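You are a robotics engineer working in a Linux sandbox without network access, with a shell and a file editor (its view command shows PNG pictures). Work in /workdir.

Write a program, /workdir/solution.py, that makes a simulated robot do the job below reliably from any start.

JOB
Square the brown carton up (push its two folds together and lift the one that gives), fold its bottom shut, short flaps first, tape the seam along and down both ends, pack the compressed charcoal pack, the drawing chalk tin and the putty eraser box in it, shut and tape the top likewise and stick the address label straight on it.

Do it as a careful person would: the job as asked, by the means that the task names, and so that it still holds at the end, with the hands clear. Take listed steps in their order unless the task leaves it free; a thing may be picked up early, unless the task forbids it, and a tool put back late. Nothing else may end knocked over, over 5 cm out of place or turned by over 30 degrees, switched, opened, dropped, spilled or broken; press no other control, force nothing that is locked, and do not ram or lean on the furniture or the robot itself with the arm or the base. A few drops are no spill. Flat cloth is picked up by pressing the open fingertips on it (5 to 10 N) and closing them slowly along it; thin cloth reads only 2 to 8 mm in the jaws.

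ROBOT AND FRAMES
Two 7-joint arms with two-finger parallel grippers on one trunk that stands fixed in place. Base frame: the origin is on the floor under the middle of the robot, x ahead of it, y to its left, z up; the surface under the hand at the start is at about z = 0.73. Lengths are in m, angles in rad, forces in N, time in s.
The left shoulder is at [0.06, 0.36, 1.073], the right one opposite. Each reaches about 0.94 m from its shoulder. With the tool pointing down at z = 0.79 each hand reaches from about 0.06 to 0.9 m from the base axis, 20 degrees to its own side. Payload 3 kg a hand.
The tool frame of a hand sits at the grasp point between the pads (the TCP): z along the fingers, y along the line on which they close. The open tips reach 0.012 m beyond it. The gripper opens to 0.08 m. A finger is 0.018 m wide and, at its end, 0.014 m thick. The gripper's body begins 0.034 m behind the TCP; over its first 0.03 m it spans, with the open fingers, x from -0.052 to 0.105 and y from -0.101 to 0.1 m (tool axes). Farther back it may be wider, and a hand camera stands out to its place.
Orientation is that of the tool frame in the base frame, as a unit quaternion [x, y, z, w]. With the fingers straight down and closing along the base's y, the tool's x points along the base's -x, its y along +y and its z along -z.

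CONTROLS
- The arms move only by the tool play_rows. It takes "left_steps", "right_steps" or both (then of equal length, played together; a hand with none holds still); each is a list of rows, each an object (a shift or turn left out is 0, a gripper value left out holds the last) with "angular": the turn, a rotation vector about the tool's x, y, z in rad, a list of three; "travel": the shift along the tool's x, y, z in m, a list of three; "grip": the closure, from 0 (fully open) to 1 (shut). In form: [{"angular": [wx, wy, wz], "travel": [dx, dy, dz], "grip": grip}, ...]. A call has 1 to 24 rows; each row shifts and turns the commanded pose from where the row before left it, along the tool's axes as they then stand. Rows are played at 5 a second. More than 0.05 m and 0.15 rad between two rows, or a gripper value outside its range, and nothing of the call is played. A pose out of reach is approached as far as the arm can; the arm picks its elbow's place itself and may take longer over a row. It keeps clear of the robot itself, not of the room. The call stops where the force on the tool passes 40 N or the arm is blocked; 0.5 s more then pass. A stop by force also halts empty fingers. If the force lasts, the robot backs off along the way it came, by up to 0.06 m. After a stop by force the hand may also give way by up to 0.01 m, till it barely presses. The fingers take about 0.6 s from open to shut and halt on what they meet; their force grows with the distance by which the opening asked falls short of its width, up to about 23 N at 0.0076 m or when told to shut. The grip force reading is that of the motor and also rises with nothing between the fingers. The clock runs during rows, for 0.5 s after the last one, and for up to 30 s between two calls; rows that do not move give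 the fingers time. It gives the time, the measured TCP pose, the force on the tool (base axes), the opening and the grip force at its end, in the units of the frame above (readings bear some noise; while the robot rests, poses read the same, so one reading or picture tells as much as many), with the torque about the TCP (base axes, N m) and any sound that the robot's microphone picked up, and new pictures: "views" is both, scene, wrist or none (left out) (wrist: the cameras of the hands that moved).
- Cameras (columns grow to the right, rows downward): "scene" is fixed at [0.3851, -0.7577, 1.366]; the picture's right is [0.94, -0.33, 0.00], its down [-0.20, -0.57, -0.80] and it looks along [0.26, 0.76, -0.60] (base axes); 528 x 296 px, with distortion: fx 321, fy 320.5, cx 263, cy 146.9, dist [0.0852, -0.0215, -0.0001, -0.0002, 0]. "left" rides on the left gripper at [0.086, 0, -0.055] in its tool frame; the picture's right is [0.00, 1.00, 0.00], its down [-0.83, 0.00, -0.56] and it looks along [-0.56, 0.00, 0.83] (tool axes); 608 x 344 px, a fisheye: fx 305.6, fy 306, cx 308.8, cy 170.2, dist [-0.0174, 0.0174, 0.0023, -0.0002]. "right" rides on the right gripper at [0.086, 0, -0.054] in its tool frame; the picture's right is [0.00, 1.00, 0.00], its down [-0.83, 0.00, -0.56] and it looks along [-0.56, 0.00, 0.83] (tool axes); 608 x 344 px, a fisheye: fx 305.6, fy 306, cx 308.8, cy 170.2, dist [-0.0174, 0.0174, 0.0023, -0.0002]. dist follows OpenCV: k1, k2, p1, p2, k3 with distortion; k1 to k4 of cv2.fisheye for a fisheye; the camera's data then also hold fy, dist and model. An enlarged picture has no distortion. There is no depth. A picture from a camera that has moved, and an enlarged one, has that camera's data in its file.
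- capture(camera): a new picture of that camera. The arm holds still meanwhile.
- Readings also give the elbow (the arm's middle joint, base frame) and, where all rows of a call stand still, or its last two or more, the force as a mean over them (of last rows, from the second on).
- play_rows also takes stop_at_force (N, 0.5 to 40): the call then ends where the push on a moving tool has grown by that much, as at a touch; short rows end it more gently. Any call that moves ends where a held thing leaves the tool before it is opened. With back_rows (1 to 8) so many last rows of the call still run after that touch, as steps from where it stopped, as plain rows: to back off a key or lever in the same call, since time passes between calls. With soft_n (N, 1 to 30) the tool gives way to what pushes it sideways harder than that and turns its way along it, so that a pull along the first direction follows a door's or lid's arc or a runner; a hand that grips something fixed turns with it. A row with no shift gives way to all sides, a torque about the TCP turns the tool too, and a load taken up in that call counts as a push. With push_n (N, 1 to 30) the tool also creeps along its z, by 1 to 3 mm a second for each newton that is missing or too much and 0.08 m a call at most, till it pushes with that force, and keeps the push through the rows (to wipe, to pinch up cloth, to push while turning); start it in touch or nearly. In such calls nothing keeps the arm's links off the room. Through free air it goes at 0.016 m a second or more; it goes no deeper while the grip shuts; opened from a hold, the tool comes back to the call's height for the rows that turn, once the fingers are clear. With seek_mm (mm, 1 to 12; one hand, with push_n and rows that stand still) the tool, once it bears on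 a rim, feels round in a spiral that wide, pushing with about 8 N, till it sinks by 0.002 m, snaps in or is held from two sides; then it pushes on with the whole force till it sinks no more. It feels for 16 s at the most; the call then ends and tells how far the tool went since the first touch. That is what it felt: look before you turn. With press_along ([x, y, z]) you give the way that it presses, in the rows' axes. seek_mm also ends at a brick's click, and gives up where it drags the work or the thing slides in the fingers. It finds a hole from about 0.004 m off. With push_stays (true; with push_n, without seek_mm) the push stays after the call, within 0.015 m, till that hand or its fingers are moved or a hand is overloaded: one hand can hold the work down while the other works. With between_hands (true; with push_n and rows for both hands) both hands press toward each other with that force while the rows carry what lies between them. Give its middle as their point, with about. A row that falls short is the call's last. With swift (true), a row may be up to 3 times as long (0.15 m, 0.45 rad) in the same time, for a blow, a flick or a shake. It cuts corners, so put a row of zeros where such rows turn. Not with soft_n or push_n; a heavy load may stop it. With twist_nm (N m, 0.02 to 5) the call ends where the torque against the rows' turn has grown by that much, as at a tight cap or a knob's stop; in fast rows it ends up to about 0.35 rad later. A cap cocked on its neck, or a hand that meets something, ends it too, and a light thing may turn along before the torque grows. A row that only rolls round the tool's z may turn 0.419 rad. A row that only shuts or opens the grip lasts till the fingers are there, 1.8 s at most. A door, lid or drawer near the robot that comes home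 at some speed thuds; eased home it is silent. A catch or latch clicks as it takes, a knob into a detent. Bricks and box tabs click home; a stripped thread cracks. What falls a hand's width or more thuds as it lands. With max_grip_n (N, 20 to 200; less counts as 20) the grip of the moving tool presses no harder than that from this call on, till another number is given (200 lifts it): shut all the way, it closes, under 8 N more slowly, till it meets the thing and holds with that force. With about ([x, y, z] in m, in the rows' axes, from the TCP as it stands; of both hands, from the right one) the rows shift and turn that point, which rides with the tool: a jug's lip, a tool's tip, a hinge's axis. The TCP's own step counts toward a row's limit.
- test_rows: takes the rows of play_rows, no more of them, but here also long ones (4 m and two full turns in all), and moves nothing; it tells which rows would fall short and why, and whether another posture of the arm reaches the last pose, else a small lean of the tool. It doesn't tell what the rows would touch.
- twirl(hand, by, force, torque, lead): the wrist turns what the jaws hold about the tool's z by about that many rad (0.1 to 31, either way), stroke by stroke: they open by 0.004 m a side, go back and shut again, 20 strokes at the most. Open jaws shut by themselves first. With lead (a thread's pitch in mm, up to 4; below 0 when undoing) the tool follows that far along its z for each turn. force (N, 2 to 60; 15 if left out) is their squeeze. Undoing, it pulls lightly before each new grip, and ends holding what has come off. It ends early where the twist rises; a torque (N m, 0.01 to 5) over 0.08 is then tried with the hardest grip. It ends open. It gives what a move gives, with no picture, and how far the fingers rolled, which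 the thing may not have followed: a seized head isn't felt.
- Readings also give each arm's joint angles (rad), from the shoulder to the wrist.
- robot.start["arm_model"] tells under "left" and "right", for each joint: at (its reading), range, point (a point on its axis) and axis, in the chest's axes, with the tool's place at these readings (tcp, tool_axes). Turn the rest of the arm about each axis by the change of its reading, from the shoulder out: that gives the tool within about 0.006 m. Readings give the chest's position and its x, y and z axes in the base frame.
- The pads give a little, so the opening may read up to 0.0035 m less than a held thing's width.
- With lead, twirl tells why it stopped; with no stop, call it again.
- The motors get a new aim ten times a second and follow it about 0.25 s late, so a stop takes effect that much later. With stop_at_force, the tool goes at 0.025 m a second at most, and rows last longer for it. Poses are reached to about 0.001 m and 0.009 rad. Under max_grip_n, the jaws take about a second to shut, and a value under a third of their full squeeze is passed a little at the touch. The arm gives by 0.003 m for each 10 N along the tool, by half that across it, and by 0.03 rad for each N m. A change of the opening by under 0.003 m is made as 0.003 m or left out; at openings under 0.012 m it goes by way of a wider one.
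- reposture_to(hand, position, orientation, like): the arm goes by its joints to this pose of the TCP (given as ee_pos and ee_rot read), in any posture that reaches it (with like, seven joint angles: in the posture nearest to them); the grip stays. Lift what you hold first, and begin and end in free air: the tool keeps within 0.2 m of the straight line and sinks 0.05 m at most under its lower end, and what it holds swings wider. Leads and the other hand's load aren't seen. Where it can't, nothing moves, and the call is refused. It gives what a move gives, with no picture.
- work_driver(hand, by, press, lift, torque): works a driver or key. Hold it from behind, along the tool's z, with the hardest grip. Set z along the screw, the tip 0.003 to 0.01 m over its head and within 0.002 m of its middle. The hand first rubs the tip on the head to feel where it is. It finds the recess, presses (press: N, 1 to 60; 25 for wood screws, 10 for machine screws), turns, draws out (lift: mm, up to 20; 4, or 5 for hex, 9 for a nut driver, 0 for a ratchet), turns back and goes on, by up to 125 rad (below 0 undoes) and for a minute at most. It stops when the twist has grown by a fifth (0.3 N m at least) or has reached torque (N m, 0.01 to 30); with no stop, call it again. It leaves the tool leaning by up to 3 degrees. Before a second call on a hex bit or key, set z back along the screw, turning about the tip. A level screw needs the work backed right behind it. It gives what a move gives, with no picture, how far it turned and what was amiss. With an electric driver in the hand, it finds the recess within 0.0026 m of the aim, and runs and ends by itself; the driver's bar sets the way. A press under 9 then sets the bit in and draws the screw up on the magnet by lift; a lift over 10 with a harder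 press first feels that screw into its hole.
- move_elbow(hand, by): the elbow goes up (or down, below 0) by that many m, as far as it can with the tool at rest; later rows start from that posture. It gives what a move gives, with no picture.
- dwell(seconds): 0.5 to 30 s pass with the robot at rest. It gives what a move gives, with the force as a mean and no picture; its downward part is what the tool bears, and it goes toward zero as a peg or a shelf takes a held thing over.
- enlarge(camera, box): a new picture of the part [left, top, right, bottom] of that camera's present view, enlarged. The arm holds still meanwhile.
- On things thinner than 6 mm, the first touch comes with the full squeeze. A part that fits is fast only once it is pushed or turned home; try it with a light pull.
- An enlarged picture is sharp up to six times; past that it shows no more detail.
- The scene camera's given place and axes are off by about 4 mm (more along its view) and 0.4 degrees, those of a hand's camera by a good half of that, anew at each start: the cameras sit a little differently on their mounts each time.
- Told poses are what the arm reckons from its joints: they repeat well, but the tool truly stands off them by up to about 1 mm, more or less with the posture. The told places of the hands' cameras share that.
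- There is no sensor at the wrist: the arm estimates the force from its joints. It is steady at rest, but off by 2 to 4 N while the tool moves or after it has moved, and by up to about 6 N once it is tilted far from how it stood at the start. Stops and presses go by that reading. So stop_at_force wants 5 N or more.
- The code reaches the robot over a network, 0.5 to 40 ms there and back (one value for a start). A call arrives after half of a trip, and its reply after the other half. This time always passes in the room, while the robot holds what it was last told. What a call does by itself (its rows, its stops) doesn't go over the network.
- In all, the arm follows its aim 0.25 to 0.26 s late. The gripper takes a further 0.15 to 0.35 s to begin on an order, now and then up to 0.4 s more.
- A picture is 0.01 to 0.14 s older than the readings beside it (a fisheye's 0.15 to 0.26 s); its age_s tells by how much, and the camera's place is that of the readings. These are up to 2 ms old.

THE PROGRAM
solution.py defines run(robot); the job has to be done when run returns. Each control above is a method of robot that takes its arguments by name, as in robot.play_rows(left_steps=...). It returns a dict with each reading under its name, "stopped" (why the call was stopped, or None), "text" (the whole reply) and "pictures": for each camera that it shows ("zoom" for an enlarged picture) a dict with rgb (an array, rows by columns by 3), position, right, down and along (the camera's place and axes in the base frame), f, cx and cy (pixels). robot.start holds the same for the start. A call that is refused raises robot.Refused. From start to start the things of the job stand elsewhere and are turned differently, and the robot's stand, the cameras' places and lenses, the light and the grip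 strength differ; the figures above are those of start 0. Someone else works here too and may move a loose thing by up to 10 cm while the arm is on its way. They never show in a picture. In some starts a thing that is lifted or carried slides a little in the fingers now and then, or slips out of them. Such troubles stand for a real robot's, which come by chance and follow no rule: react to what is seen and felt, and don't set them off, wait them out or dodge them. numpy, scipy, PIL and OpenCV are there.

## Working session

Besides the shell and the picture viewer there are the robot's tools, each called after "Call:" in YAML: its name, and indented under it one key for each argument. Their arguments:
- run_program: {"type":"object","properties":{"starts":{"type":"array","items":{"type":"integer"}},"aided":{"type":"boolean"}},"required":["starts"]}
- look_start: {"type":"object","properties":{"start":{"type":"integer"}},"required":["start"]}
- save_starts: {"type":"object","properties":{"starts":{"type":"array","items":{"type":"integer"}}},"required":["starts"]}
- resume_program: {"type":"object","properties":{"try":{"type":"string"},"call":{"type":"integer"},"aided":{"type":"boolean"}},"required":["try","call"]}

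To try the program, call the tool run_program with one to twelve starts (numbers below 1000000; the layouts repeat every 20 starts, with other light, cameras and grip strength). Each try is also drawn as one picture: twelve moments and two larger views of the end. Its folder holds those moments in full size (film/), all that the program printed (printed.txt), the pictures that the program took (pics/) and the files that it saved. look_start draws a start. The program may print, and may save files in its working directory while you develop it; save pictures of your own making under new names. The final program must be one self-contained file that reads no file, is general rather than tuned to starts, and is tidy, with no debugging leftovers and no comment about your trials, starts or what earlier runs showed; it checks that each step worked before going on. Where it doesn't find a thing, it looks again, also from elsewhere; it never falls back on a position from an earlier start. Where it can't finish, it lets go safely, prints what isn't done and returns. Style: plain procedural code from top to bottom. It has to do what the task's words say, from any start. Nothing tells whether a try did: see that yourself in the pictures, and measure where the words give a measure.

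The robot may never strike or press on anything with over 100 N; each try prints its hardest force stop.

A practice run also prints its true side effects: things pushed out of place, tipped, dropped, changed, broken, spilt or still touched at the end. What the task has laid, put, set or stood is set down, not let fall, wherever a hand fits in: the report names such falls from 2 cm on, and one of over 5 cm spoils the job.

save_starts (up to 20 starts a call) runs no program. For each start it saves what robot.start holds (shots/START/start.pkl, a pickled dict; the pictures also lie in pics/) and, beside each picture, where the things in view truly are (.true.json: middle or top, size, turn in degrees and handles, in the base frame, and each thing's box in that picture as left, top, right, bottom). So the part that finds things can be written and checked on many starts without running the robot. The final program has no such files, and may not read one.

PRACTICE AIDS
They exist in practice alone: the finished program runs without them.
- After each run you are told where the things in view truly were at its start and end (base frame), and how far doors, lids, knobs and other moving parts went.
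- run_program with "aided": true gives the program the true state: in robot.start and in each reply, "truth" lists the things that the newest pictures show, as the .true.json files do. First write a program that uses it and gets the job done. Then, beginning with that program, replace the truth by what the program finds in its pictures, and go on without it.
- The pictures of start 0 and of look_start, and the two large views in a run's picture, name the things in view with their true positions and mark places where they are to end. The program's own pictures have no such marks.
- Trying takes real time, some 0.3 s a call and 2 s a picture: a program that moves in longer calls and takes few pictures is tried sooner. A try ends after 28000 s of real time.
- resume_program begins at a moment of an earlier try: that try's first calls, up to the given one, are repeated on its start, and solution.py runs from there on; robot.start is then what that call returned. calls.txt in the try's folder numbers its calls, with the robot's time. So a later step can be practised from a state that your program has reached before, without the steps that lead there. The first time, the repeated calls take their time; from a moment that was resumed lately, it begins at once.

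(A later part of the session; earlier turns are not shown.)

```bash
cd /workdir && cat src/e_steps.py
```

```text
# ---------------------------------------------------------------- making room

def survey():
    """Finds the flat carton and the free part of the table, and learns how the hands' cameras sit."""
    travel({LEFT: shift(0.38, -0.08, 1.12) @ DOWN, RIGHT: shift(0.38, -0.55, 1.12) @ DOWN})
    overview = pictures(HANDS)
    flat = search(overview, "brown", flat_shape, (0.62, -0.2, -90), 0.25, range(-90, 90, 10), 0.02)
    flat, match = fit(overview, "brown", flat_shape, flat, (0.03, 0.03, 10))
    STATE["carton"] = flat
    flat = find_flat()
    views = overview + STATE["views"] + look_at((*flat[:2], TABLE), HANDS, 105, 0.45, 46)
    numbers, match = fit(views, "brown", flat_shape, flat, (0.03, 0.03, 10), mounts=True)
    expect(match > LIKELY, "the pictures of the flat carton do not agree")
    STATE["mount"] = {hand: mount_error(error) for hand, error in zip(HANDS, numbers[3:].reshape(2, 6))}
    plan_places(overview, numbers[:3])


def find_flat():
    """The flat carton, turned so that x leads past the slot in its upper layer to the fold that lifts."""
    x, y, yaw = find_carton(flat_shape, (), (), 0)
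    slot = np.array([[(along, side * across, 0.01) for along in np.arange(-0.038, -0.022, 0.001)]
                     for across in np.arange(0.06, 0.115, 0.005) for side in (-1, 1)])
    depth = []
    for end in (0, 180):
        light = np.concatenate([sample(view, "light", apply(placed(x, y, TABLE, yaw + end), slot)) for view in STATE["views"]])
        depth.append(np.nanmean(np.ptp(light, axis=1)))
    if depth[1] > depth[0]:
        STATE["carton"], _ = fit(STATE["views"], "brown", flat_shape, (x, y, wrap(yaw + 180)), (0.03, 0.03, 10))
    return STATE["carton"]


def plan_places(overview, flat):
    """Sets the places for each part of the work by the table's edges and the things on its left."""
    xs, ys = np.arange(0.3, 0.9, 0.005), np.arange(-1.1, 0.3, 0.005)
    grid = np.stack(np.meshgrid(xs, ys, TABLE, indexing="ij"), axis=-1)[:, :, 0]
    left, right = (sample(view, "green", grid) for view in overview)
    patch = np.ones((5, 5), np.uint8)
    green = cv2.morphologyEx((np.fmax(left, right) > 0.5).astype(np.uint8), cv2.MORPH_OPEN, patch)
    expect(green.sum() > 2000, "the table is not seen")
    front = np.percentile(xs[green.argmax(axis=0)][green.any(axis=0)], 20)
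    near = (xs > front + 0.02) & (xs < max(0.74, front + 0.25))
    right_edge = np.median(ys[green[near].argmax(axis=1)])

    on_flat = (np.abs(apply(np.linalg.inv(placed(flat[0], flat[1], 0, flat[2])), grid)[..., :2])
               < (FLAT_HALF + 0.008, ON_FLAPS + 0.008)).all(axis=-1)
    taken = cv2.morphologyEx(((left < 0.5) & ~on_flat & (ys > flat[1])).astype(np.uint8), cv2.MORPH_OPEN, patch)
    limit = min(ys[taken[near].any(axis=0)], default=ys[-1])

    STATE["place"] = {"flat": (max(0.62, front + 0.155), min(limit, 0.1) - 0.12 - FLAT_HALF, -90),
                      "folding": (max(0.59, front + 0.09), min(-0.16, limit - 0.155), ASKEW),
                      "taping": (max(0.62, front + 0.125), min(-0.17, limit - 0.215), 0),
                      "turned": (max(0.56, front + 0.145), min(-0.22, limit - 0.29), 0),
                      "aside": (front + 0.19, max(right_edge + 0.1, min(-0.66, limit - 0.73)), 0)}
    STATE["tape gun"] = search(overview[1:], "red", gun_shape, (front + 0.2, -0.5, 0), 0.25, range(-180, 180, 15), 0.01)
    STATE["address label"] = (front + 0.28, limit + 0.12, 0)
    STATE.update({name: (front + 0.12, limit + 0.11, 90) for name in GOODS})


def gun_grasp(x, y, yaw):
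    return placed(x, y, TABLE, yaw) @ shift(*HANDLE) @ DOWN


def take_gun():
    found = hover_over(RIGHT, "tape gun", "red", gun_shape, lambda *gun: raised(gun_grasp(*gun), 0.17), 0.056)
    STATE["place"].setdefault("gun's own", found)
    grasp = gun_grasp(*found)
    move(RIGHT, raised(grasp, 0.055))
    expect(not move(RIGHT, grasp, touch=12), "the hand met something over the tape gun's handle")
    expect(0.017 < set_jaws(RIGHT, 0) < 0.027, "the tape gun's handle is not in the jaws")
    STATE["held"][RIGHT] = "tape gun"
    move(RIGHT, raised(grasp, 0.02), speed=0.08)


def lay_gun(place):
    grasp = gun_grasp(*STATE["place"][place])
    travel({RIGHT: raised(grasp, 0.02)}, 0)
    move(RIGHT, raised(grasp, -0.001), touch=10)
    set_jaws(RIGHT, 0.056)
    STATE["held"][RIGHT] = None
    STATE["tape gun"] = STATE["place"][place]
    move(RIGHT, raised(grasp, 0.17))


def gun_aside():
    rest(LEFT)
    take_gun()
    lay_gun("aside")


def lay_out_flat():
    """Slides the flat carton under two fingertips to where both its folds can be reached."""
    goal = STATE["place"]["flat"]
    for _ in range(4):
        x, y, yaw = find_flat()
        swing = np.clip(wrap(goal[2] - yaw), -90, 90)
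        if np.hypot(x - goal[0], y - goal[1]) < 0.015 and abs(swing) < 6:
            return

        def press(x, y, heading):
            return fingertip((x, y, TABLE + 0.0045), turn(Z, heading))

        start, inner = press(x, y, -swing / 2), min(x, goal[0])
        travel({LEFT: REST[LEFT], RIGHT: raised(start, 0.03)}, gap=JAWS)
        move(RIGHT, start, speed=0.03)
        move(RIGHT, press(inner, goal[1], -swing / 2), press(inner, goal[1], swing / 2), press(*goal[:2], swing / 2),
             speed=0.08, spin=25)
        move(RIGHT, raised(aim(RIGHT), 0.03), speed=0.08)
        STATE["carton"] = (*goal[:2], yaw + swing)
    raise Trouble("the flat carton does not slide into place")


# ---------------------------------------------------------------- making up the carton

def squeeze_force(frame):
    return (force(RIGHT) - force(LEFT)) @ frame[:3, 0] / 2


def break_folds_open(near, lean):
    """Pushes the two folds together and lifts the far one. Tells whether it gave."""
    def flat_pose(hand, squeeze, lift=0.0):
        if hand == LEFT:
            return near @ near_fold_stop(2, squeeze)
        point = (2 * FLAT_HALF - squeeze, 0, 0.0015 + 0.014 * sin(lean) + lift)
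        return near @ fingertip(point, turn(Y, lean) @ turn(Z, 90), 0, -FOLD_GAP / 2)

    def rising_pose(hand, corner, squeeze):
        return near @ (near_fold_stop(corner, squeeze) if hand == LEFT else far_fold_lift(corner, squeeze, lean=lean))

    travel({hand: raised(flat_pose(hand, -0.011), 0.025) for hand in HANDS}, gap=FOLD_GAP)
    expect(not both(flat_pose, [(-0.011,)], touch=12), "a hand met something beside the flat carton")
    idle = squeeze_force(near)
    both(flat_pose, [(0.003,), (0.003, 0.018)], speed=0.025)
    for squeeze in np.arange(0.005, 0.022, 0.002):
        both(flat_pose, [(squeeze, 0.018)], speed=0.025)
        if squeeze_force(near) - idle > 22:
            break
    both(rising_pose, [(14, squeeze), (20, squeeze / 2), (30, 0.001), (40, 0)], speed=0.05)
    if squeeze_force(near) - idle < 9:
        return True
    both(flat_pose, [(0.005, 0.03), (0.003,), (-0.011,)], speed=0.05)
    return False


def square_up():
    """Opens the flat carton into a tube, and bends it past square so that it springs back to square."""
    x, y, yaw = STATE["carton"]
    near = placed(x, y, TABLE, yaw) @ shift(-FLAT_HALF)
    expect(any(break_folds_open(near, lean) for lean in (25, 20, 30)), "neither fold of the flat carton gives")

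    def pose(hand, corner, press=0.0):
        slid = near @ shift(np.interp(corner, (40, 90), (0, 0.04)))
        return slid @ (near_fold_stop(corner) if hand == LEFT else far_fold_lift(corner, press=press))

    both(pose, [(corner,) for corner in (50, 55, 60, 70, 80, 90)], speed=0.075)
    move(RIGHT, pose(RIGHT, 90, 0.003), speed=0.015)
    move(LEFT, *[near @ shift(-back, 0, up) @ np.linalg.inv(near) @ aim(LEFT) for back, up in ((0.02, 0), (0.06, 0.08), (0.2, 0.25))])
    move(RIGHT, *[pose(RIGHT, corner, 0.003) for corner in range(95, 136, 5)], speed=0.05)
    call("dwell", seconds=8)
    move(RIGHT, *[pose(RIGHT, corner, 0.0025) for corner in range(130, 89, -5)], speed=0.05)
    move(RIGHT, pose(RIGHT, 90, -0.008), speed=0.01)
    STATE["carton"] = (*apply(near, (HALF_LENGTH + 0.055, 0, 0))[:2], yaw)
    corner = find_carton(lying_shape, (90,), (20,), 0.08)[3]
    expect(abs(corner - 90) < 12, "the carton does not stay square")


def stand_up():
    """Takes the lying tube by its upper flap and stands it on end, its bottom flaps up."""
    x, y, yaw, corner = find_carton(lying_shape, (90,), (20,), 0.08)
    goal = STATE["place"]["folding"]
    start = lying_frame(x, y, yaw, corner) @ shift(HALF_WIDTH * cos(corner)) @ flap_pinch(1, 0)
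    end = placed(goal[0], goal[1], TABLE + ON_FLAPS, ASKEW) @ flap_pinch(1, 0)
    rest(RIGHT)
    travel({LEFT: start @ shift(z=-0.05)}, gap=0.056)
    move(LEFT, start, speed=0.1)
    pinch_flap(LEFT)

    between = np.array([min(goal[0], 0.58), goal[1] + 0.03])
    path = []
    for pitch, share, room in ((15, 0, 0.003), (30, 0, 0.008), (45, 0, 0.01), (60, 0, 0.01),
                               (75, 0.1, 0.012), (90, 0.4, 0.015), (90, 1, 0.015)):
        height = TABLE + room + ON_FLAPS * sin(pitch) + (HALF_WIDTH + CARD) * cos(pitch)
        pose = placed(0, 0, height, yaw + share * (ASKEW - yaw)) @ turn(X, 90 - pitch) @ flap_pinch(1, 0)
        pose[:2, 3] = start[:2, 3] + (between - start[:2, 3]) * pitch / 90 + (end[:2, 3] - between) * share
        path.append(pose)
    move(LEFT, *path, speed=0.1, spin=28)
    move(LEFT, end, speed=0.025)
    release_flap(LEFT)
    STATE.update(carton=goal, flaps=(0, 0, 0, 0), upright=False)
    find_box()


def pinch_flap(hand):
    expect(0.0015 < set_jaws(hand, 0) < 0.006, "the flap is not in the jaws")
    STATE["held"][hand] = "carton"


def release_flap(hand):
    set_jaws(hand, 0.04)
    STATE["held"][hand] = None
    move(hand, aim(hand) @ shift(z=-0.05))


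def box_frame(x, y, yaw):
    return placed(x, y, TABLE + (ON_BOTTOM if STATE["upright"] else ON_FLAPS), yaw)


def find_box():
    """The frame of the carton as it stands. Notes how far its upper flaps are folded in."""
    shape = upright_shape if STATE["upright"] else standing_shape
    numbers = find_carton(shape, (90, *STATE["flaps"]), (4, 10, 10, 10, 10), 0.07 if STATE["upright"] else 0.14)
    STATE["flaps"] = tuple(numbers[4:])
    return box_frame(*numbers[:3])


def carry(place):
    """Takes the standing carton by its right flap to a place."""
    find_box()
    start, goal = np.array(STATE["carton"]), np.array(STATE["place"][place])
    if np.hypot(*(start - goal)[:2]) < 0.012 and abs(start[2] - goal[2]) < 5:
        return
    grasp = flap_pinch(-1, -STATE["flaps"][1])
    lift = 0 if STATE["packed"] else 0.004
    travel({LEFT: REST[LEFT], RIGHT: box_frame(*start) @ grasp @ shift(z=-0.05)}, gap=0.048)
    move(RIGHT, box_frame(*start) @ grasp, speed=0.1)
    pinch_flap(RIGHT)
    move(RIGHT, *[raised(box_frame(*spot), lift) @ grasp for spot in np.linspace(start, goal, 5)],
         box_frame(*goal) @ grasp, speed=0.075, spin=23)
    release_flap(RIGHT)
    STATE["carton"] = goal
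    x, y = find_box()[:2, 3]
    expect(np.hypot(x - goal[0], y - goal[1]) < 0.03 and abs(STATE["carton"][2] - goal[2]) < 12, "the carton did not follow the hand")


def fold_short_flaps():
    """Both hands bend the short flaps well past level, so that they spring back to level."""
    carry("folding")
    box = box_frame(*STATE["carton"])

    def pose(hand, angle):
        return box @ short_flap_push(hand, angle, np.interp(angle, (0, 90, 150), (0.06, 0.05, 0.04)))

    travel({hand: raised(pose(hand, -25), 0.04) for hand in HANDS}, TABLE + 0.33, JAWS)
    both(pose, [(angle,) for angle in (-25, *range(0, 141, 10), 153)], speed=0.05)
    call("dwell", seconds=8)
    both(pose, [(angle,) for angle in range(140, 59, -10)], speed=0.1)
    STATE["flaps"] = (*STATE["flaps"][:2], 88, 88)
    find_box()
    expect(min(STATE["flaps"][2:]) > 70, "a short flap does not stay down")


def fold_long_flaps():
    carry("taping")
    box = box_frame(*STATE["carton"])
    first = min(STATE["flaps"][:2]) - 22

    def pose(hand, angle):
        return box @ long_flap_push(hand, angle, np.interp(angle, (0, 90), (0.06, 0.05)))

    travel({hand: box @ long_flap_push(hand, first, 0.11) for hand in HANDS}, gap=0.072)
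    both(pose, [(angle,) for angle in np.linspace(first, 94, 11)], speed=0.05)
    call("dwell", seconds=8)
    both(pose, [(angle,) for angle in (75, 60, 45, 30)], speed=0.1)
    STATE["flaps"] = (53, 53, 88, 88)
    find_box()
    expect(min(STATE["flaps"][:2]) > 40, "a long flap does not stay down")


def colour_share(colour, points):
    """The share of some points in the base frame that show a colour, in the latest pictures of the carton."""
    fits = np.fmax.reduce([sample(view, colour, points) for view in STATE["views"]])
    return np.mean(fits > 0.5)


def tape_seam(gun_place):
    """The left hand holds the flaps down while the right one runs the gun up the far wall, along and down the near one."""
    box = box_frame(*STATE["carton"])
    wall = HALF_LENGTH + 0.012

    def roll(*spots, **options):
        return move(RIGHT, *[box @ roller_at(*spot) @ shift(*HANDLE) @ DOWN for spot in spots], **options)

    travel({LEFT: box @ seam_hold(0.06), RIGHT: REST[RIGHT]}, gap=0.064)
    move(LEFT, box @ seam_hold(-0.005), speed=0.05)
    take_gun()
    over = box @ roller_at(0.15, 0.03, 0) @ shift(*HANDLE) @ DOWN
    travel({RIGHT: shift(y=-0.15) @ over}, over[2, 3])
    STATE["heard"] = ""
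    roll((0.15, 0.03, 0), (0.15, -0.03, 0))
    roll((0.135, -0.05, 0), (wall, -0.05, 0), speed=0.025)
    roll((wall, 0, 0), (wall - 0.0025, 0.006, 0), (wall - 0.0085, 0.009, 0), (0.06, 0.007, 0), speed=0.05)

    move(LEFT, box @ seam_hold(0.007), speed=0.02)
    move(LEFT, box @ shift(-0.02) @ seam_hold(0.06), box @ shift(y=0.12) @ side_hold(0.06), box @ side_hold(0.02))
    move(LEFT, box @ side_hold(-0.005), speed=0.03)
    roll((0, 0.007, 0), (-0.06, 0.007, 25), (0.0085 - wall, 0.008, 55), (0.0025 - wall, 0.006, 55), (-wall, 0, 55),
         (-wall, -0.05, 55), speed=0.05, spin=23)
    roll((-wall, -0.05, 30), spin=10)
    roll((-0.14, -0.05, 30), (-0.17, -0.03, 30), (-0.17, 0.06, 30), speed=0.1)
    move(LEFT, box @ side_hold(0.015), speed=0.05)
    move(LEFT, box @ shift(y=0.1) @ side_hold(0.11))
    move(RIGHT, shift(y=-0.2) @ aim(RIGHT))
    lay_gun(gun_place)

    STATE["flaps"] = (90, 90, 90, 90)
    box = find_box()
    seam = [[(along, 0, LID) for along in np.arange(-0.1, 0.101, 0.01)]]
    end = [[(-HALF_LENGTH - CARD, 0, LID - down) for down in np.arange(0.01, 0.036, 0.005)]]
    expect(min(colour_share("orange", apply(box, strip)) for strip in (seam, end)) > 0.7, "the tape is not on the seam")


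def turn_over():
    """Both hands squeeze the long walls between their fingertips and roll the carton onto its taped bottom."""
    start = np.array(STATE["carton"])
    goal = np.array([*STATE["place"]["turned"][:2], start[2]])
    high = 0.112
    low = ON_FLAPS + LID - high

    def pose(hand, height, gap, roll, lean):
        x, y, yaw = start + (goal - start) * roll / 180
        return placed(x, y, TABLE + height, yaw) @ wall_press(hand, gap, roll, lean)

    travel({hand: pose(hand, 0.26, 0.05, 0, 45) for hand in HANDS}, gap=0.068)
    both(pose, [(high + 0.03, 0.025, 0, 30), (high, 0.01, 0, 12)])
    both(pose, [(high, -0.005, 0, 12)], speed=0.03)
    both(pose, [(0.13, -0.005, 0, 12), (0.18, -0.005, 0, 0)], speed=0.075, spin=23)
    both(pose, [(0.18, -0.005, roll, 0) for roll in range(15, 181, 15)], spin=28)
    both(pose, [(0.14, -0.005, 180, -12), (low + 0.01, -0.005, 180, -12)], speed=0.1, spin=23)
    both(pose, [(low - 0.001, -0.005, 180, -12), (low, 0.01, 180, -12)], speed=0.02)
    both(pose, [(low + 0.02, 0.04, 180, -22), (0.25, 0.08, 180, -22)])
    STATE.update(carton=goal, flaps=(0, 0, 0, 0), upright=True)
    find_box()


def spread_long_flaps():
    """Bends the long flaps outward, so that a hand fits between them."""
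    carry("folding")
    box = box_frame(*STATE["carton"])

    def pose(hand, outward, reach=0.06):
        return box @ long_flap_spread(hand, outward, reach)

    travel({hand: raised(pose(hand, -18), 0.05) for hand in HANDS}, gap=0.072)
    both(pose, [(-18, 0.066)], speed=0.1)
    both(pose, [(outward,) for outward in (0, 15, 30, 45, 60, 75, 85)], speed=0.075)
    call("dwell", seconds=6)
    both(pose, [(outward,) for outward in (70, 55, 40, 25)], speed=0.1)
    STATE["flaps"] = (-49, -49, 0, 0)
    find_box()
    expect(max(STATE["flaps"][:2]) < -35, "a long flap does not stay open")


# ---------------------------------------------------------------- packing and labelling

def pack(name):
    """Sets a thing on the stack in the carton's middle, where the short flaps swing past it."""
    colour, size = GOODS[name]
    box = box_frame(*STATE["carton"])
    hold = fingertip((0, 0, size[2] - 0.011), turn(Y, 15 if len(STATE["packed"]) < 2 else 10))
    gap = size[1] + 0.022

    def grasp_of(x, y, yaw):
        return placed(x, y, BOARD, wrap(yaw - 45, 180) + 45) @ hold

    rest(RIGHT)
    find_small(LEFT, name, colour, goods_shape(name, BOARD))
    grasp = grasp_of(*hover_over(LEFT, name, colour, goods_shape(name, BOARD), lambda *item: raised(grasp_of(*item), 0.12), gap))
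    move(LEFT, raised(grasp, 0.025))
    move(LEFT, grasp, touch=10)
    expect(tool(LEFT)[2, 3] < grasp[2, 3] + 0.004, f"the hand met something over the {name}")
    expect(abs(set_jaws(LEFT, 0) - size[1]) < 0.005, f"the {name} is not in the jaws")
    STATE["held"][LEFT] = name
    move(LEFT, raised(grasp, 0.03), speed=0.075)

    floor = TABLE + CARD + sum(GOODS[packed][1][2] for packed in STATE["packed"])
    inside = placed(*box[:2, 3], floor, yaw_of(box) + 90) @ shift(0.003)
    travel({LEFT: raised(inside @ hold, 0.08)}, TABLE + 0.25)
    expect(reading(LEFT, "opening") > size[1] - 0.005, f"the {name} slipped out of the jaws")
    move(LEFT, raised(inside @ hold, 0.02), speed=0.05)
    move(LEFT, raised(inside @ hold, -0.0005), touch=8)
    set_jaws(LEFT, size[1] + 0.016)
    STATE["held"][LEFT] = None
    move(LEFT, raised(inside @ hold, 0.08), speed=0.075)
    travel({LEFT: raised(inside @ hold, 0.17)}, 0, JAWS)
    STATE[name], match = fit(pictures([LEFT]), colour, goods_shape(name, floor), (*inside[:2, 3], yaw_of(inside)), (0.03, 0.03, 20))
    expect(match > 0.3, f"the {name} is not seen in the carton")
    STATE["packed"].append(name)


def stick_label():
    """Takes the label by the tab that overhangs its feeder, lays it on the left flap and presses it on."""
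    name = "address label"
    box = box_frame(*STATE["carton"])

    def grasp_of(x, y, yaw):
        return label_hold(placed(x, y, LABEL_TOP + 0.003, wrap(yaw, 180)) @ shift(-LABEL_TAB / 2), 48)

    def hover_of(*label):
        return raised(grasp_of(*label) @ shift(z=-0.07), 0.06)

    rest(RIGHT)
    find_small(LEFT, name, "white", sheet_shape(*LABEL_SIZE, LABEL_TOP))
    grasp = grasp_of(*hover_over(LEFT, name, "white", sheet_shape(*LABEL_SIZE, LABEL_TOP), hover_of, JAWS))
    move(LEFT, grasp @ shift(z=-0.04))
    move(LEFT, grasp, speed=0.05)
    set_jaws(LEFT, 0)
    STATE["held"][LEFT] = name
    back = turn(Z, wrap(STATE[name][2], 180))
    move(LEFT, shift(*apply(back, (-0.01, 0, 0.03))) @ grasp, speed=0.04)
    move(LEFT, shift(*apply(back, (-0.04, 0, 0.12))) @ grasp, speed=0.1)

    top = box @ shift(0, HALF_WIDTH / 2, LID)

    def lay(slope, pitch):
        return label_hold(top @ shift(0.05 - 2 * LABEL_TAB * cos(slope), 0, 0.002 + 2 * LABEL_TAB * sin(slope)), pitch)

    travel({LEFT: raised(lay(50, 42), 0.015)}, TABLE + 0.24)
    move(LEFT, lay(50, 42), lay(35, 48), lay(20, 53), lay(10, 55), lay(0, 55), speed=0.04, spin=14)
    set_jaws(LEFT, 0.016)
    STATE["held"][LEFT] = None
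    move(LEFT, shift(*top[:3, :3] @ (-0.036, 0, 0.006)) @ aim(LEFT), speed=0.02)
    move(LEFT, shift(*top[:3, :3] @ (-0.02, 0, 0.08)) @ aim(LEFT))

    def press(along, height):
        return top @ fingertip((along, 0, height), turn(X, -10))

    travel({LEFT: press(LABEL_TAB, 0.02)}, TABLE + 0.16, 0)
    for along in (LABEL_TAB, 0, -LABEL_TAB):
        move(LEFT, press(along, 0.015))
        move(LEFT, press(along, -0.005), speed=0.025)
        call("dwell", seconds=1)
        move(LEFT, press(along, 0.015), speed=0.04)

    box = find_box()
    top = box @ shift(0, HALF_WIDTH / 2, LID)
    label, match = spot(STATE["views"], "white", sheet_shape(*LABEL_SIZE, top[2, 3]), (*top[:2, 3], yaw_of(top)), (0.03, 0.03, 20))
    expect(match > LIKELY and abs(wrap(label[2] - yaw_of(box), 180)) < 8, "the label is not straight on the carton")


# ---------------------------------------------------------------- the job

def let_go():
    """Sets down whatever a hand holds, and takes the hands clear."""
    if STATE["held"][RIGHT] == "tape gun":
        move(RIGHT, raised(aim(RIGHT), 0.08), speed=0.08)
        lay_gun("aside")
    for hand in HANDS:
        if STATE["held"][hand]:
            move(hand, raised(aim(hand), -0.3), touch=6)
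            set_jaws(hand, JAWS)
            STATE["held"][hand] = None
    play({hand: [aim(hand) @ shift(z=-0.03)] for hand in HANDS}, speed=0.08)
    rest(*HANDS)


JOB = (("find the carton", survey),
       ("put the tape gun aside", gun_aside),
       ("lay the flat carton out", lay_out_flat),
       ("square the carton up", square_up),
       ("stand the carton on end", stand_up),
       ("fold the bottom's short flaps", fold_short_flaps),
       ("fold the bottom's long flaps", fold_long_flaps),
       ("tape the bottom", lambda: tape_seam("aside")),
       ("turn the carton over", turn_over),
       ("open the top", spread_long_flaps),
       *((f"pack the {name}", lambda name=name: pack(name)) for name in GOODS),
       ("fold the top's short flaps", fold_short_flaps),
       ("fold the top's long flaps", fold_long_flaps),
       ("tape the top", lambda: tape_seam("gun's own")),
       ("stick the label on", stick_label))


def begin(robot):
    STATE.update(robot=robot, readings=dict(robot.start), heard="", packed=[], green={}, held=dict.fromkeys(HANDS),
                 mount={hand: np.eye(4) for hand in HANDS})
    STATE["aim"] = {hand: tool(hand) for hand in HANDS}


def attempt(step, tries=1):
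    for _ in range(tries):
        try:
            step()
            return True
        except Trouble as trouble:
            print("Trouble:", trouble)
            let_go()
    return False


def run(robot):
    begin(robot)
    for index, (_, step) in enumerate(JOB):
        if not attempt(step):
            print("Not done:", "; ".join(name for name, _ in JOB[index:]))
            return
    rest(*HANDS)
    print("The carton is packed, taped and labelled.")
```

```bash
cd /workdir && cat x.py; ls runs | tail -8; ls runs/062_start6; cat dv.py
```

```text
def experiment():
    box = box_frame(*STATE["carton"]); wall = HALF_LENGTH + 0.012
    def roll(*spots, **options):
        return move(RIGHT, *[box @ roller_at(*spot) @ shift(*HANDLE) @ DOWN for spot in spots], **options)
    travel({LEFT: box @ seam_hold(0.06), RIGHT: REST[RIGHT]}, gap=0.064)
    move(LEFT, box @ seam_hold(-0.005), speed=0.05)
    take_gun()
    over = box @ roller_at(0.15, 0.03, 0) @ shift(*HANDLE) @ DOWN
    inner = gun_grasp(box[0,3]+0.04, box[1,3]-0.28, 0)
    G=shift(*HANDLE) @ DOWN
    move(RIGHT, raised(inner,0.02), raised(inner,0.08), box@shift(y=-0.2)@roller_at(0.02,0.03,0)@G, box@shift(y=-0.12)@roller_at(0.08,0.03,0)@G)
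    roll((0.145, 0.03, 0), (0.145, -0.03, 0))
    for s in ((0.135,-0.05,0),(0.128,-0.05,0),(0.125,-0.05,0),(wall,-0.05,0),(wall,-0.02,0),(wall,0,0),(wall-0.001,0.007,0),(wall-0.005,0.0115,0),(0.1105,0.012,0),(0.1,0.009,0),(0.09,0.007,0),(0.06,0.007,0)):
        roll(s,s,s,speed=0.04)
    snap('l0',LEFT)
    move(LEFT, box @ seam_hold(0.007), speed=0.02)
    move(LEFT, box @ shift(-0.02) @ seam_hold(0.06), box @ shift(y=0.12) @ side_hold(0.06), box @ side_hold(0.02)); snap('l1',LEFT)
    move(LEFT, box @ side_hold(-0.005), speed=0.03)
    for s in ((0, 0.007, 0), (-0.06, 0.007, 25), (0.0085 - wall, 0.008, 55), (0.0025 - wall, 0.006, 55), (-wall, 0, 55),(-wall, -0.025, 55),(-wall, -0.05, 55)): roll(s,s,s,speed=0.05, spin=23)
    for b in (48,42,36,30): roll((-wall, -0.05, b), spin=10)
    roll((-0.14, -0.05, 30), (-0.17, -0.03, 30), (-0.17, 0.06, 30), speed=0.1)
    move(LEFT, box @ side_hold(0.015), speed=0.05)
    move(LEFT, box @ shift(y=0.1) @ side_hold(0.11))
    move(RIGHT, shift(y=-0.2) @ aim(RIGHT))
    move(RIGHT, raised(inner,0.15), raised(inner,0.02)); lay_gun('aside'); STATE["flaps"] = (90, 90, 90, 90); box=find_box(); snap('a',LEFT); snap('b',RIGHT)
    rest(LEFT); look_at(apply(box,(0.11,0,0.03)),[RIGHT],125,0.26,50); snap('c',RIGHT)
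054_start14
056_start6
057_start6
058_start6
059_start6
060_start6
061_start6
062_start6
calls.txt
film
film.png
log.txt
pics
printed.txt
solution.py
view102.pkl
import glob,pickle,sys,time
for f in ('a_head','b_shapes','c_robot','d_vision'): exec(open(f'/workdir/src/{f}.py').read())
np.set_printoptions(precision=4,suppress=True,linewidth=170)
def view(run,n,mount=None):
    d=glob.glob(f'/workdir/runs/{run}*')[0]; v=pickle.load(open(f'{d}/view{n:03d}.pkl','rb'))
    fs=sorted(glob.glob(f'{d}/pics/*_{v["hand"]}.json')); import json
    f=min(fs,key=lambda f:np.abs(np.array(json.load(open(f))['position'])-v['picture']['position']).sum()+1e-6*abs(int(f.split('/')[-1][:3])-n))
    v['picture']['rgb']=cv2.imread(f[:-4]+'png')[:,:,::-1]
    STATE.update(mount=mount or v['mount'],green=dict(v['green']))
    w=make_view(v['hand'],v['picture'],v['tool'],v['opening']); w.update(rgb=v['picture']['rgb'],truth=v['truth'],tool=v['tool']); return w
def overlay(v,faces,z=1,crop=False,colour=None):
    im=np.ascontiguousarray(v['rgb'][:,:,::-1]) if colour is None else np.dstack([(np.nan_to_num(colour_map(v,colour),nan=0.4)*255).astype(np.uint8)]*3)
    im=cv2.resize(im,None,fx=z,fy=z,interpolation=cv2.INTER_CUBIC)
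    e,s,o=outline(faces,v); P=(project(v,on_edges(faces,e,s))+0.5)*z-0.5
    for u in P: cv2.circle(im,tuple(int(round(a)) for a in u),1,(255,255,0),-1)
    if crop: a=np.maximum(P.min(0)-25,0).astype(int); b=(P.max(0)+25).astype(int); im=im[a[1]:b[1],a[0]:b[0]]
    return im
def sheet(ims,cols,f='/workdir/v/a.png'):
    rows=[]
    for i in range(0,len(ims),cols):
        h=max(m.shape[0] for m in ims[i:i+cols]); rows.append(np.hstack([np.pad(m,((0,h-m.shape[0]),(0,4),(0,0))) for m in ims[i:i+cols]]))
    w=max(r.shape[1] for r in rows); cv2.imwrite(f,np.vstack([np.pad(r,((0,4),(0,w-r.shape[1]),(0,0))) for r in rows]))
def load(s):
    import json,cam
    T={}
    for f in sorted(glob.glob(f'/workdir/shots/{s}/pics/*.true.json')):
        t=json.load(open(f)); t=t['things'] if isinstance(t,dict) else t
        T.update({a['name']:a for a in t})
    st=cam.load(f'/workdir/shots/{s}/start.pkl'); STATE.update(mount={h:np.eye(4) for h in HANDS},green={}); V={}
    for h in HANDS:
        P=shift(*st[h+'_ee_pos']); P[:3,:3]=Rotation.from_quat(st[h+'_ee_rot']).as_matrix()
        V[h]=make_view(h,st['pictures'][h],P,st[h+'_opening']); V[h]['rgb']=st['pictures'][h]['rgb']
    return T,V
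FULL={'charcoal pack':'compressed charcoal pack','chalk tin':'drawing chalk tin','eraser box':'putty eraser box'}
```

```bash
cd /workdir && cat lib0.py | head -260; cat runs/062_start6/log.txt | tail -12; cat runs/062_start6/printed.txt
```

```text
import numpy as np, cv2, time, pickle
from scipy.spatial.transform import Rotation as Rot
np.set_printoptions(suppress=True,linewidth=160)
class Halt(Exception): pass
def run(robot):
    begin(robot)
    try: job()
    except Halt: shot('halt'); state('halt')
def Rz(a): return Rot.from_euler('z',a).as_matrix()
def Ry(a): return Rot.from_euler('y',a).as_matrix()
def Rx(a): return Rot.from_euler('x',a).as_matrix()
def RV(axis,a): return Rot.from_rotvec(np.array(axis,float)/np.linalg.norm(axis)*a).as_matrix()
def V(*a): return np.array(a,float)
def unit(v): return np.array(v,float)/np.linalg.norm(v)
DOWN=np.diag([-1.,1.,-1.]); UP=V(0,0,1)
D=np.pi/180
TZ=0.73
S={'cmd':{},'n':0}
L,R_='left','right'
def tool(z,x):
    z=unit(z); x=unit(np.array(x,float)-z*np.dot(x,z)); return np.column_stack([x,np.cross(z,x),z])
def note(r):
    S['r']={**S.get('r',{}),**r}
    if r.get('truth'):
        tr=r['truth']; tr=tr['things'] if isinstance(tr,dict) else tr
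        S['fresh']={t['name']:t for t in tr}
        S.setdefault('T',{}).update(S['fresh'])
    return r
def begin(robot):
    S['robot']=robot; note(robot.start)
    for h in (L,R_): S['cmd'][h]=pose(h)
def pose(h):
    r=S['r']; return np.array(r[h+'_ee_pos']),Rot.from_quat(r[h+'_ee_rot']).as_matrix()
def force(h): return np.array(S['r'][h+'_contact_force'])
def ang(R0,R1): return Rot.from_matrix(R0.T@R1).magnitude()
def between(a,b,t):
    return a[0]+(b[0]-a[0])*t, a[1]@Rot.from_rotvec(Rot.from_matrix(a[1].T@b[1]).as_rotvec()*t).as_matrix()
def play(paths,grip=None,v=0.045,w=0.14,quiet=False,**kw):
    """paths: hand -> equal-length lists of (p,R) key poses"""
    hands=list(paths); n=len(paths[hands[0]])
    cur={h:S['cmd'][h] for h in hands}; seq={h:[] for h in hands}
    for k in range(n):
        m=max(max(np.linalg.norm(paths[h][k][0]-cur[h][0])/v,ang(cur[h][1],paths[h][k][1])/w) for h in hands)
        m=max(1,int(np.ceil(m-1e-6)))
        for h in hands:
            seq[h]+=[between(cur[h],paths[h][k],(i+1)/m) for i in range(m)]; cur[h]=paths[h][k]
    N=len(seq[hands[0]])
    for i in range(0,N,24):
        args={}
        for h in hands:
            p0,R0=S['cmd'][h]; rows=[]
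            for p,R in seq[h][i:i+24]:
                row={'travel':(R0.T@(p-p0)).tolist(),'angular':Rot.from_matrix(R0.T@R).as_rotvec().tolist()}
                if grip and h in grip: row['grip']=float(grip[h])
                rows.append(row); p0,R0=p,R
            args[h+'_steps']=rows; S['cmd'][h]=(p0,R0)
        r=note(S['robot'].play_rows(**args,**kw)); S['n']+=1
        extra=[l for l in r['text'].split('\n') if not l.startswith(('time','left_','right_','chest','left joints','right joints'))]
        if extra and not r['stopped']: print('TEXT',extra)
        if not r['stopped'] and any(np.linalg.norm(pose(h)[0]-S['cmd'][h][0])>0.02 or ang(pose(h)[1],S['cmd'][h][1])>0.08 for h in hands):
            print('SHORT',[(pose(h)[0],S['r'][h+'_joint angles']) for h in hands]); raise Halt()
        if r['stopped']:
            print('STOPPED',r['stopped'])
            for h in hands: print('   ',h,pose(h)[0],'aim',cur[h][0].round(4),'F',r[h+'_contact_force'],'M',r[h+'_moment'],r[h+'_joint angles'])
            for h in hands: S['cmd'][h]=pose(h)
            if 'stop_at_force' not in kw: raise Halt()
            break
    if not quiet and not S.get('hush'):
        for h in hands:
            q,Q=pose(h); print(f"#{S['n']}",h[0],q.round(4),'err',((q-cur[h][0])*1000).round(1),round(ang(Q,cur[h][1]),3),'F',r[h+'_contact_force'],'op',r[h+'_opening'])
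    return r
def move(h,p,R=None,grip=None,**kw):
    return play({h:[(np.array(p,float),S['cmd'][h][1] if R is None else R)]},None if grip is None else {h:grip},**kw)
def shift(h,d,**kw): return move(h,S['cmd'][h][0]+np.array(d,float),**kw)
def setgrip(h,g,**kw): return move(h,S['cmd'][h][0],grip=g,**kw)
def dwell(t):
    r=note(S['robot'].dwell(seconds=t)); S['n']+=1; return r
def save(name,pic):
    cv2.imwrite(name+'.png',np.asarray(pic['rgb'])[:,:,::-1]); pickle.dump(pic,open(name+'.pkl','wb'))
CAMP=np.array([0.086,0,-0.055]); CAMA=np.array([-0.5631,0,0.8264])
def look_pose(target,dist,az,el):
    R=Rz(az)@Ry((el-55.73*D))@DOWN
    c=np.array(target)-dist*(R@CAMA)
    return c-R@CAMP,R
def shot(name,cam='scene',box=None):
    rb=S['robot']; S['n']+=1
    if box is None: r=note(rb.capture(camera=cam)); p=r['pictures'][cam]
    else: r=note(rb.enlarge(camera=cam,box=[int(b) for b in box])); p=r['pictures']['zoom']
    save(name,p); return p
def sshot(name,c,half=0.22):
    p=S.get('scene') or S['robot'].start['pictures'].get('scene')
    if p is None: p=shot('scene')
    S['scene']=p
    d=np.array(c)-p['position']; z=d@p['along']; u=p['cx']+p['f']*(d@p['right'])/z; v=p['cy']+p['f']*(d@p['down'])/z; r=p['f']*half/z
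    return shot(name,'scene',(max(0,u-r),max(0,v-r),min(527,u+r),min(295,v+r)))
def state(tag=''):
    T=S.get('fresh',{}); c=T.get('brown carton')
    s=' '.join(''.join(w[0] for w in k.split()[2:])+'=%.0f'%t['now'] for k,t in sorted(T.items()) if 'now' in t and abs(t['now'])>1.5 and 'back wall' not in k and 'right wall' not in k)
    print('  ST',tag,'t=%.0f'%S['r']['time'],s,(c['centre'],c['yaw'],c['tilt']) if c else '')
ROLLER=V(0.142,-0.047,0.032)
def gun_hand(roller,u,beta,grasp):
    """tool pose that puts the roller's middle at roller, handle leaning beta toward u"""
    x=-UP*np.cos(beta)-u*np.sin(beta); y=-u*np.cos(beta)+UP*np.sin(beta); G=np.column_stack([x,y,np.cross(x,y)])
    return roller+G@(grasp[0]-ROLLER), G@grasp[1]
def gun_truth(h=R_):
    g=S['fresh'].get('red tape gun')
    if g:
        p,R=pose(h); print('  gun in hand',(R.T@(V(*g['centre'])-p)*1000).round(0),(R.T@(V(*g['handles'][0])-p)*1000).round(0),g['centre'],g['yaw'],g['tilt'])
def fm(h): print('   F',S['r'][h+'_contact_force'],'M',S['r'][h+'_moment'],'op',S['r'][h+'_opening'],S['r'][h+'_grasp_force'],'q',S['r'][h+'_joint angles'])
def carton():
    c=S['T']['brown carton']; a=c['yaw']*D; ex=V(np.cos(a),np.sin(a),0)
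    return V(*c['centre'][:2],TZ),ex,np.cross(UP,ex)
def theta():
    T=S['fresh']
    for k in ('left','right','back'):
        if f'brown carton {k} wall' in T:
            t=T[f'brown carton {k} wall']['now']; return (180-t if k=='back' else t)*D

GRASP=(V(-0.042,-0.0125,0.028),DOWN)
def gun_frame():
    g=S['T']['red tape gun']; GR=Rz(g['yaw']*D)
    return V(*g['centre'][:2],TZ)+GR@V(0,-0.0047,0),GR
def take_gun(G0,GR):
    p=G0+GR@GRASP[0]; R=GR@GRASP[1]
    play({R_:[(p+0.15*UP,R),(p+0.03*UP,R),(p+0.01*UP,R),(p,R)]},{R_:0.3},quiet=True); setgrip(R_,1,quiet=True); shift(R_,0.1*UP,v=0.025,quiet=True)
def lay_gun(G0,GR):
    p=G0+GR@GRASP[0]; R=GR@GRASP[1]
    play({R_:[(p+0.1*UP,R),(p+0.02*UP,R),(p+0.008*UP,R),(p+0.003*UP,R),(p,R)]},quiet=True); setgrip(R_,0.3,quiet=True); shift(R_,0.15*UP,quiet=True)

def open_tube(O,ex,slide,top=135,hold=8):
    A=O-0.11*ex; C=O+0.27*ex; gap=0.05; la=25*D
    RL=tool(-UP,-ex)
    def attitude(la):
        z=-UP*np.cos(la)-ex*np.sin(la); y=-ex*np.cos(la)+UP*np.sin(la); return np.column_stack([np.cross(y,z),y,z])
    RR=attitude(la)
    pl=A-0.020*ex+0.0135*UP; pr=C+0.011*ex+(0.0015+0.014*np.sin(la))*UP-RR@V(0,-gap/2,0.012)
    play({L:[(pl+0.15*UP,RL),(pl+0.02*UP,RL)],R_:[(pr+0.15*UP,RR),(pr+0.02*UP,RR)]},{L:0.4,R_:1-gap/0.08},quiet=True)
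    play({L:[(pl,RL)],R_:[(pr,RR)]},v=0.01,quiet=True)
    play({L:[(pl+0.014*ex,RL)],R_:[(pr-0.014*ex,RR)]},v=0.005,quiet=True)
    shift(R_,0.018*UP,v=0.005,quiet=True)
    tot=0.003
    for k in range(12):
        d=0.002; tot+=d
        play({h:[(S['cmd'][h][0]+s*d*ex,S['cmd'][h][1])] for h,s in ((L,1),(R_,-1))},v=0.005,quiet=True)
        f=(force(R_)-force(L))@ex/2
        if theta()>4*D or f>31: break
    print('gave',f,theta()/D)
    def a(t): return A+slide*np.interp(t,(30,90),(0,1))*ex
    def fold(t): return a(t)+0.22*ex+0.0035*UP+0.16*(np.cos(t*D)*ex+np.sin(t*D)*UP)
    def rp(t,sq=0,pen=0):
        R=attitude(np.interp(t,(50,90),(25,3))*D)
        return fold(t)+(0.001*np.sin(t*D)-sq)*ex-(0.001+pen)*UP-R@V(0,-gap/2,0.012),R
    def lp(t,sq=0): return a(t)+(sq+min(-0.009,0.058/np.tan(t*D)-0.0035/np.sin(t*D)-0.051))*ex+0.0135*UP,RL
    play({R_:[rp(14,tot),rp(20,0.005),rp(30,0.001)],L:[lp(14,tot),lp(20,0.004),lp(30,0.001)]},v=0.01,quiet=True); state()
    for ts in ((40,50,55,60),(70,80,90)):
        play({R_:[rp(t) for t in ts],L:[lp(t) for t in ts]},v=0.015); state()
    play({R_:[rp(90,0,0.003)]},v=0.003); state()
    p=S['cmd'][L][0]
    play({L:[(p-0.02*ex,RL),(p+0.08*UP-0.06*ex,RL),(p+0.25*UP-0.2*ex,RL)]},quiet=True); state()
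    play({R_:[rp(t,0,0.003) for t in range(95,top+1,5)]},v=0.01); state()
    dwell(hold)
    play({R_:[rp(t,0,0.0025) for t in range(top-5,89,-5)]},v=0.01); state()
    move(R_,*rp(90,0,-0.008),v=0.002,quiet=True)
    shift(R_,0.06*UP,quiet=True); state('rest')
def squeezer(h,c,w,half,roll,cone):
    inw=-w if h==L else w; x=RV(w,roll*D)@-UP
    R=tool(inw*np.cos(cone*D)+x*np.sin(cone*D),x); e=-0.009*np.sign(cone)
    return c-inw*half+e*x-R@V(e,0,0.012),R
def flip(c,w,c1,pen=0.005,h0=0.112,k=12):
    sq=lambda seq:{h:[squeezer(h,V(*q[:2],TZ+z),w,0.0835+d,r,kk) for q,z,d,r,kk in seq] for h in (L,R_)}
    play(sq([(c,0.26,0.05,0,45),(c,h0+0.03,0.025,0,30),(c,h0,0.01,0,k)]),{L:0.15,R_:0.15}); state(); fm(L); fm(R_)
    play(sq([(c,h0,-pen,0,k)]),v=0.006); state('grip'); print(force(L),force(R_))
    play(sq([(c,0.13,-pen,0,k),(c,0.18,-pen,0,0.01)]),v=0.015,w=0.08); state('up'); print(force(L),force(R_))
    for r0 in (0,45,90,135):
        play(sq([(c+(c1-c)*r/180,0.18,-pen,r,0) for r in range(r0+15,r0+46,15)]),w=0.1); state(r0+45); print(force(L),force(R_))
    h1=0.176-h0
    play(sq([(c1,0.18,-pen,180,-0.01),(c1,0.14,-pen,180,-k),(c1,h1+0.01,-pen,180,-k)]),v=0.02,w=0.08); state('low'); print(force(L),force(R_))
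    play(sq([(c1,h1-0.001,-pen,180,-k)]),v=0.004); state('down'); fm(L); fm(R_)
    play(sq([(c1,h1,0.01,180,-k)]),v=0.004)
    play(sq([(c1,h1+0.02,0.04,180,-22),(c1,0.25,0.08,180,-22)])); state()
def park_gun():
    move(R_,V(0.52,-0.47,1.02),DOWN,quiet=True); shot('gun',R_)
    G0,GR=gun_frame(); S['gun0']=(G0,GR)
    take_gun(G0,GR); S['gun']=(V(G0[0]-0.04,-0.70,TZ),Rz(10*D)); lay_gun(*S['gun'])

def flap_grip(c,n,w,a,r=0.066):
    """hand pose that pinches the long flap of wall w at end n, opened outward by a"""
    d=n*np.cos(a)+w*np.sin(a); o=w*np.cos(a)-n*np.sin(a)
    return c+0.08*w+0.0455*n+r*d+0.00175*o, tool(-d,np.cross(n,w))
def tip_up(c,n,c1,psi):
    w1=V(np.cos(psi),np.sin(psi),0)
    w=UP; p,R=flap_grip(c,n,w,0)
    play({L:[(V(0.5,0.0,1.08),tool(-UP,V(0,1,0))),(p+0.07*n+0.06*UP,R),(p+0.05*n,R),(p,R)]},{L:0.3},quiet=True); state()
    setgrip(L,1); fm(L)
    ax=np.cross(n,w); path=[]
    yaw=psi-np.arctan2(-n[1],-n[0])
    e=flap_grip(c1,UP,w1,0)[0]; mid=V(min(c1[0],0.58),c1[1]+0.03,0)
    for t,s,up in ((15,0,.003),(30,0,.008),(45,0,.01),(60,0,.01),(75,0.1,.012),(90,0.4,.015),(90,1,.015)):
        Q=Rz(yaw*s)@RV(ax,t*D); nn,ww=Q@n,Q@w
        q,R=flap_grip(V(0,0,TZ+up+0.127*abs(nn[2])+0.0835*abs(ww[2])),nn,ww,0)
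        q[:2]=(p+(mid-p)*t/90+(e-mid)*s)[:2]; path.append((q,R))
    play({L:path},v=0.02,w=0.1); state()
    move(L,*flap_grip(c1,UP,w1,0),v=0.005); state()
    setgrip(L,0.5,quiet=True); shift(L,V(0,0,0.04),quiet=True); shift(L,V(-0.08,0.08,0.04),quiet=True); state()

def tip_pose(pt,R,gap,side,edge=0):
    """pose that puts the pad-side tip edge of one finger at pt"""
    return pt-R@V(edge,side*gap/2,0.012),R

def stand():
    """middle, long axis and cross axis of the standing carton from the truth"""
    c=S['T']['brown carton']; a=c['yaw']*D; ex=V(np.cos(a),np.sin(a),0)
    T=S['T']; P=[V(*T['brown carton %s wall'%k]['centre']) for k in ('back',)]
    m=(V(*c['centre'])+P[0])/2
    if ex@V(1,-1,0)<0: ex=-ex
    return m,ex,np.cross(UP,ex)
def short_pose(h,c,l,phi,r=0.05,tau=25*D):
    e=l if h==R_ else -l; w=np.cross(UP,l)
    R=tool(-UP*np.cos(tau)-e*np.sin(tau),-w); side=np.sign(-e@R[:,1])
    d=UP*np.cos(phi*D)-e*np.sin(phi*D); o=e*np.cos(phi*D)+UP*np.sin(phi*D)
    return c+0.11*e+0.042*UP+r*d+0.0115*o-R@V(0,side*0.047,0.005),R
def long_pose(h,c,l,phi,r=0.055,tau=35*D):
    e=np.cross(UP,l)*(1 if h==L else -1)
    R=tool(-UP*np.cos(tau)-e*np.sin(tau),e)
    d=UP*np.cos(phi*D)-e*np.sin(phi*D); o=e*np.cos(phi*D)+UP*np.sin(phi*D)
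    return c+0.08*e+0.0455*UP+r*d+0.0145*o-R@V(0,0,0.003),R
def both(f,seq): return {h:[f(h,*a) for a in seq] for h in (L,R_)}
def lifted(pR,d): return pR[0]+np.array(d,float),pR[1]
def fold_short(c,l,top=153):
    sp=lambda h,phi,r=0.055:short_pose(h,c,l,phi,r)
    play({h:[lifted(sp(h,-25),0.1*UP),sp(h,-25,0.06)] for h in (L,R_)},{L:0,R_:0},quiet=True)
    play(both(sp,[(a,np.interp(a,(0,90,150),(0.06,0.05,0.04))) for a in list(range(0,top-4,10))+[top]]),v=0.01); state('in'); print(force(L),force(R_))
    dwell(8)
    play(both(sp,[(a,0.045) for a in range(140,69,-10)]),v=0.02)
    play({h:[lifted(sp(h,60),0.14*UP)] for h in (L,R_)}); state('rest')
def fold_long(c,l,a0=-30):
    lp=lambda h,phi,r=0.06:long_pose(h,c,l,phi,r)
    play({L:[(V(0.55,0.0,1.05),DOWN)],R_:[(V(0.55,-0.4,1.05),DOWN)]})
    play({h:[lifted(lp(h,a0,0.11),0.15*UP),lp(h,a0,0.11),lp(h,a0)] for h in (L,R_)},{L:0.1,R_:0.1}); state()
    for a in list(range(a0+15,91,15))+[94]:
        play(both(lp,[(a,0.06-a/90*0.01)]),v=0.01); state(a); print(force(L),force(R_))
    dwell(8)
    play(both(lp,[(a,0.05) for a in (75,60,45,30)]),v=0.02); state('rest')
    play({h:[lifted(lp(h,20),0.1*UP)] for h in (L,R_)})
def carry(c,w,c1,psi,lift=0.004,a=0):
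    def grip(c,w):
        p,R=flap_grip(c,UP,-w,a); return p,R@Rz(np.pi)
    p,R=grip(c,w); a0=np.arctan2(w[1],w[0])
    play({R_:[(p-0.08*R[:,2],R),(p-0.02*R[:,2],R),(p,R)]},{R_:0.4}); setgrip(R_,1); fm(R_)
    path=[]
    for s in np.linspace(0,1,5):
        b=a0+(psi-a0)*s; path.append(grip(c+(c1-c)*s+lift*UP,V(np.cos(b),np.sin(b),0)))
    play({R_:path+[lifted(path[-1],-lift*UP)]},v=0.015,w=0.08); state('carried'); fm(R_)
    setgrip(R_,0.5); shift(R_,-0.05*path[-1][1][:,2]); shift(R_,0.1*UP)
def straddle(c,u,a,depth,tau=25*D):
    R=tool(-UP*np.cos(tau)-u*np.sin(tau),u)
    return c+a*u+(0.049-depth)*UP-R@V(0.009,0,0.012),R
def side_hold(c,u,a,depth,tau=35*D,s=0.062):
    w=np.cross(u,UP); R=tool(-UP*np.cos(tau)-w*np.sin(tau),w)
    return c+a*u+s*w+(0.049-depth)*UP-R@V(0.009,0,0.012),R
99 t205 play travel:347<experiment:1181 | L[0.5636, -0.2171, 0.9805] F[-1.2, -0.3, -2.2] o0.0640 R[0.479, -0.5795, 1.1] F[0.7, -1.4, -1.0] o0.0643 | bbf=53 fbf=53 lbf=91 lw=90 rbf=87 c[0.62, -0.297, 0.856] y-1 t90 | 
100 t207 play experiment:1182<_run:1205 | L[0.5639, -0.2177, 0.9215] F[-1.4, 1.0, 8.4] o0.0633 | bbf=87 fbf=87 lbf=91 lw=90 rbf=90 c[0.62, -0.298, 0.856] y-1 t90 | 
101 t211 play travel:347<hover_over:589 | R[0.5738, -0.803, 0.9284] F[0.0, 0.2, 0.7] o0.0561 | bbf=88 fbf=88 lbf=91 lw=90 rbf=90 c[0.62, -0.298, 0.856] y-1 t90 | 
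102 t0 capt pictures:544<hover_over:590 |  | bbf=88 fbf=88 lbf=91 lw=90 rbf=90 c[0.62, -0.298, 0.856] y-1 t90 | taken
103 t212 play take_gun:667<experiment:1183 | R[0.5774, -0.8018, 0.8136] F[-1.6, -0.9, -0.1] o0.0561 | bbf=88 fbf=88 lbf=91 lw=90 rbf=90 c[0.62, -0.298, 0.856] y-1 t90 | 
104 t215 play take_gun:668<experiment:1183 | R[0.5778, -0.8023, 0.7584] F[-1.8, -0.6, 0.2] o0.0561 | bbf=88 fbf=88 lbf=91 lw=90 rbf=90 c[0.62, -0.298, 0.856] y-1 t90 | 
105 t217 play set_jaws:328<take_gun:669 | R[0.5779, -0.8021, 0.7577] F[-1.6, -1.3, 0.4] o0.0218 | bbf=88 fbf=88 lbf=91 lw=90 rbf=90 c[0.62, -0.298, 0.856] y-1 t90 | 
106 t218 play take_gun:671<experiment:1183 | R[0.5778, -0.8017, 0.7772] F[0.0, 0.5, -5.0] o0.0218 | bbf=88 fbf=88 lbf=91 lw=90 rbf=90 c[0.62, -0.298, 0.856] y-1 t90 | 
107 t221 play experiment:1187<_run:1205 | R[0.6352, -0.4803, 0.9262] F[-0.3, 1.8, 2.0] o0.0000 | bbf=84 fbf=84 lbf=91 lw=90 rbf=89 c[0.62, -0.298, 0.856] y-1 t90 | stopped in row 14 (right hand): the held thing left the tool; the commanded pose is now the measured one
  fit 102 red gun_ q1.00 (0.620 -0.790 0.3) err -0.1 0.0 0.3 
   #107 experiment:1187 stopped in row 14 (right hand): the held thing left the tool; the commanded pose is now the measured one
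Traceback (most recent call last):
  File "solution.py", line 1166, in run
    try: _run(robot)
         ~~~~^^^^^^^
  File "solution.py", line 1205, in _run
    begin(robot); experiment()
                  ~~~~~~~~~~^^
  File "solution.py", line 1187, in experiment
    move(RIGHT, raised(inner,0.02), raised(inner,0.08), box@shift(y=-0.2)@roller_at(0.02,0.03,0)@G, box@shift(y=-0.12)@roller_at(0.08,0.03,0)@G)
    ~~~~^^^^^^^^^^^^^^^^^^^^^^^^^^^^^^^^^^^^^^^^^^^^^^^^^^^^^^^^^^^^^^^^^^^^^^^^^^^^^^^^^^^^^^^^^^^^^^^^^^^^^^^^^^^^^^^^^^^^^^^^^^^^^^^^^^^^^^^^
  File "solution.py", line 319, in move
    return play({hand: poses}, **options)
  File "solution.py", line 314, in play
    raise Trouble(reply["stopped"] or "a pose is out of reach")
<run_path>.Trouble: stopped in row 14 (right hand): the held thing left the tool; the commanded pose is now the measured one

end #107 t221 cpu 0
```

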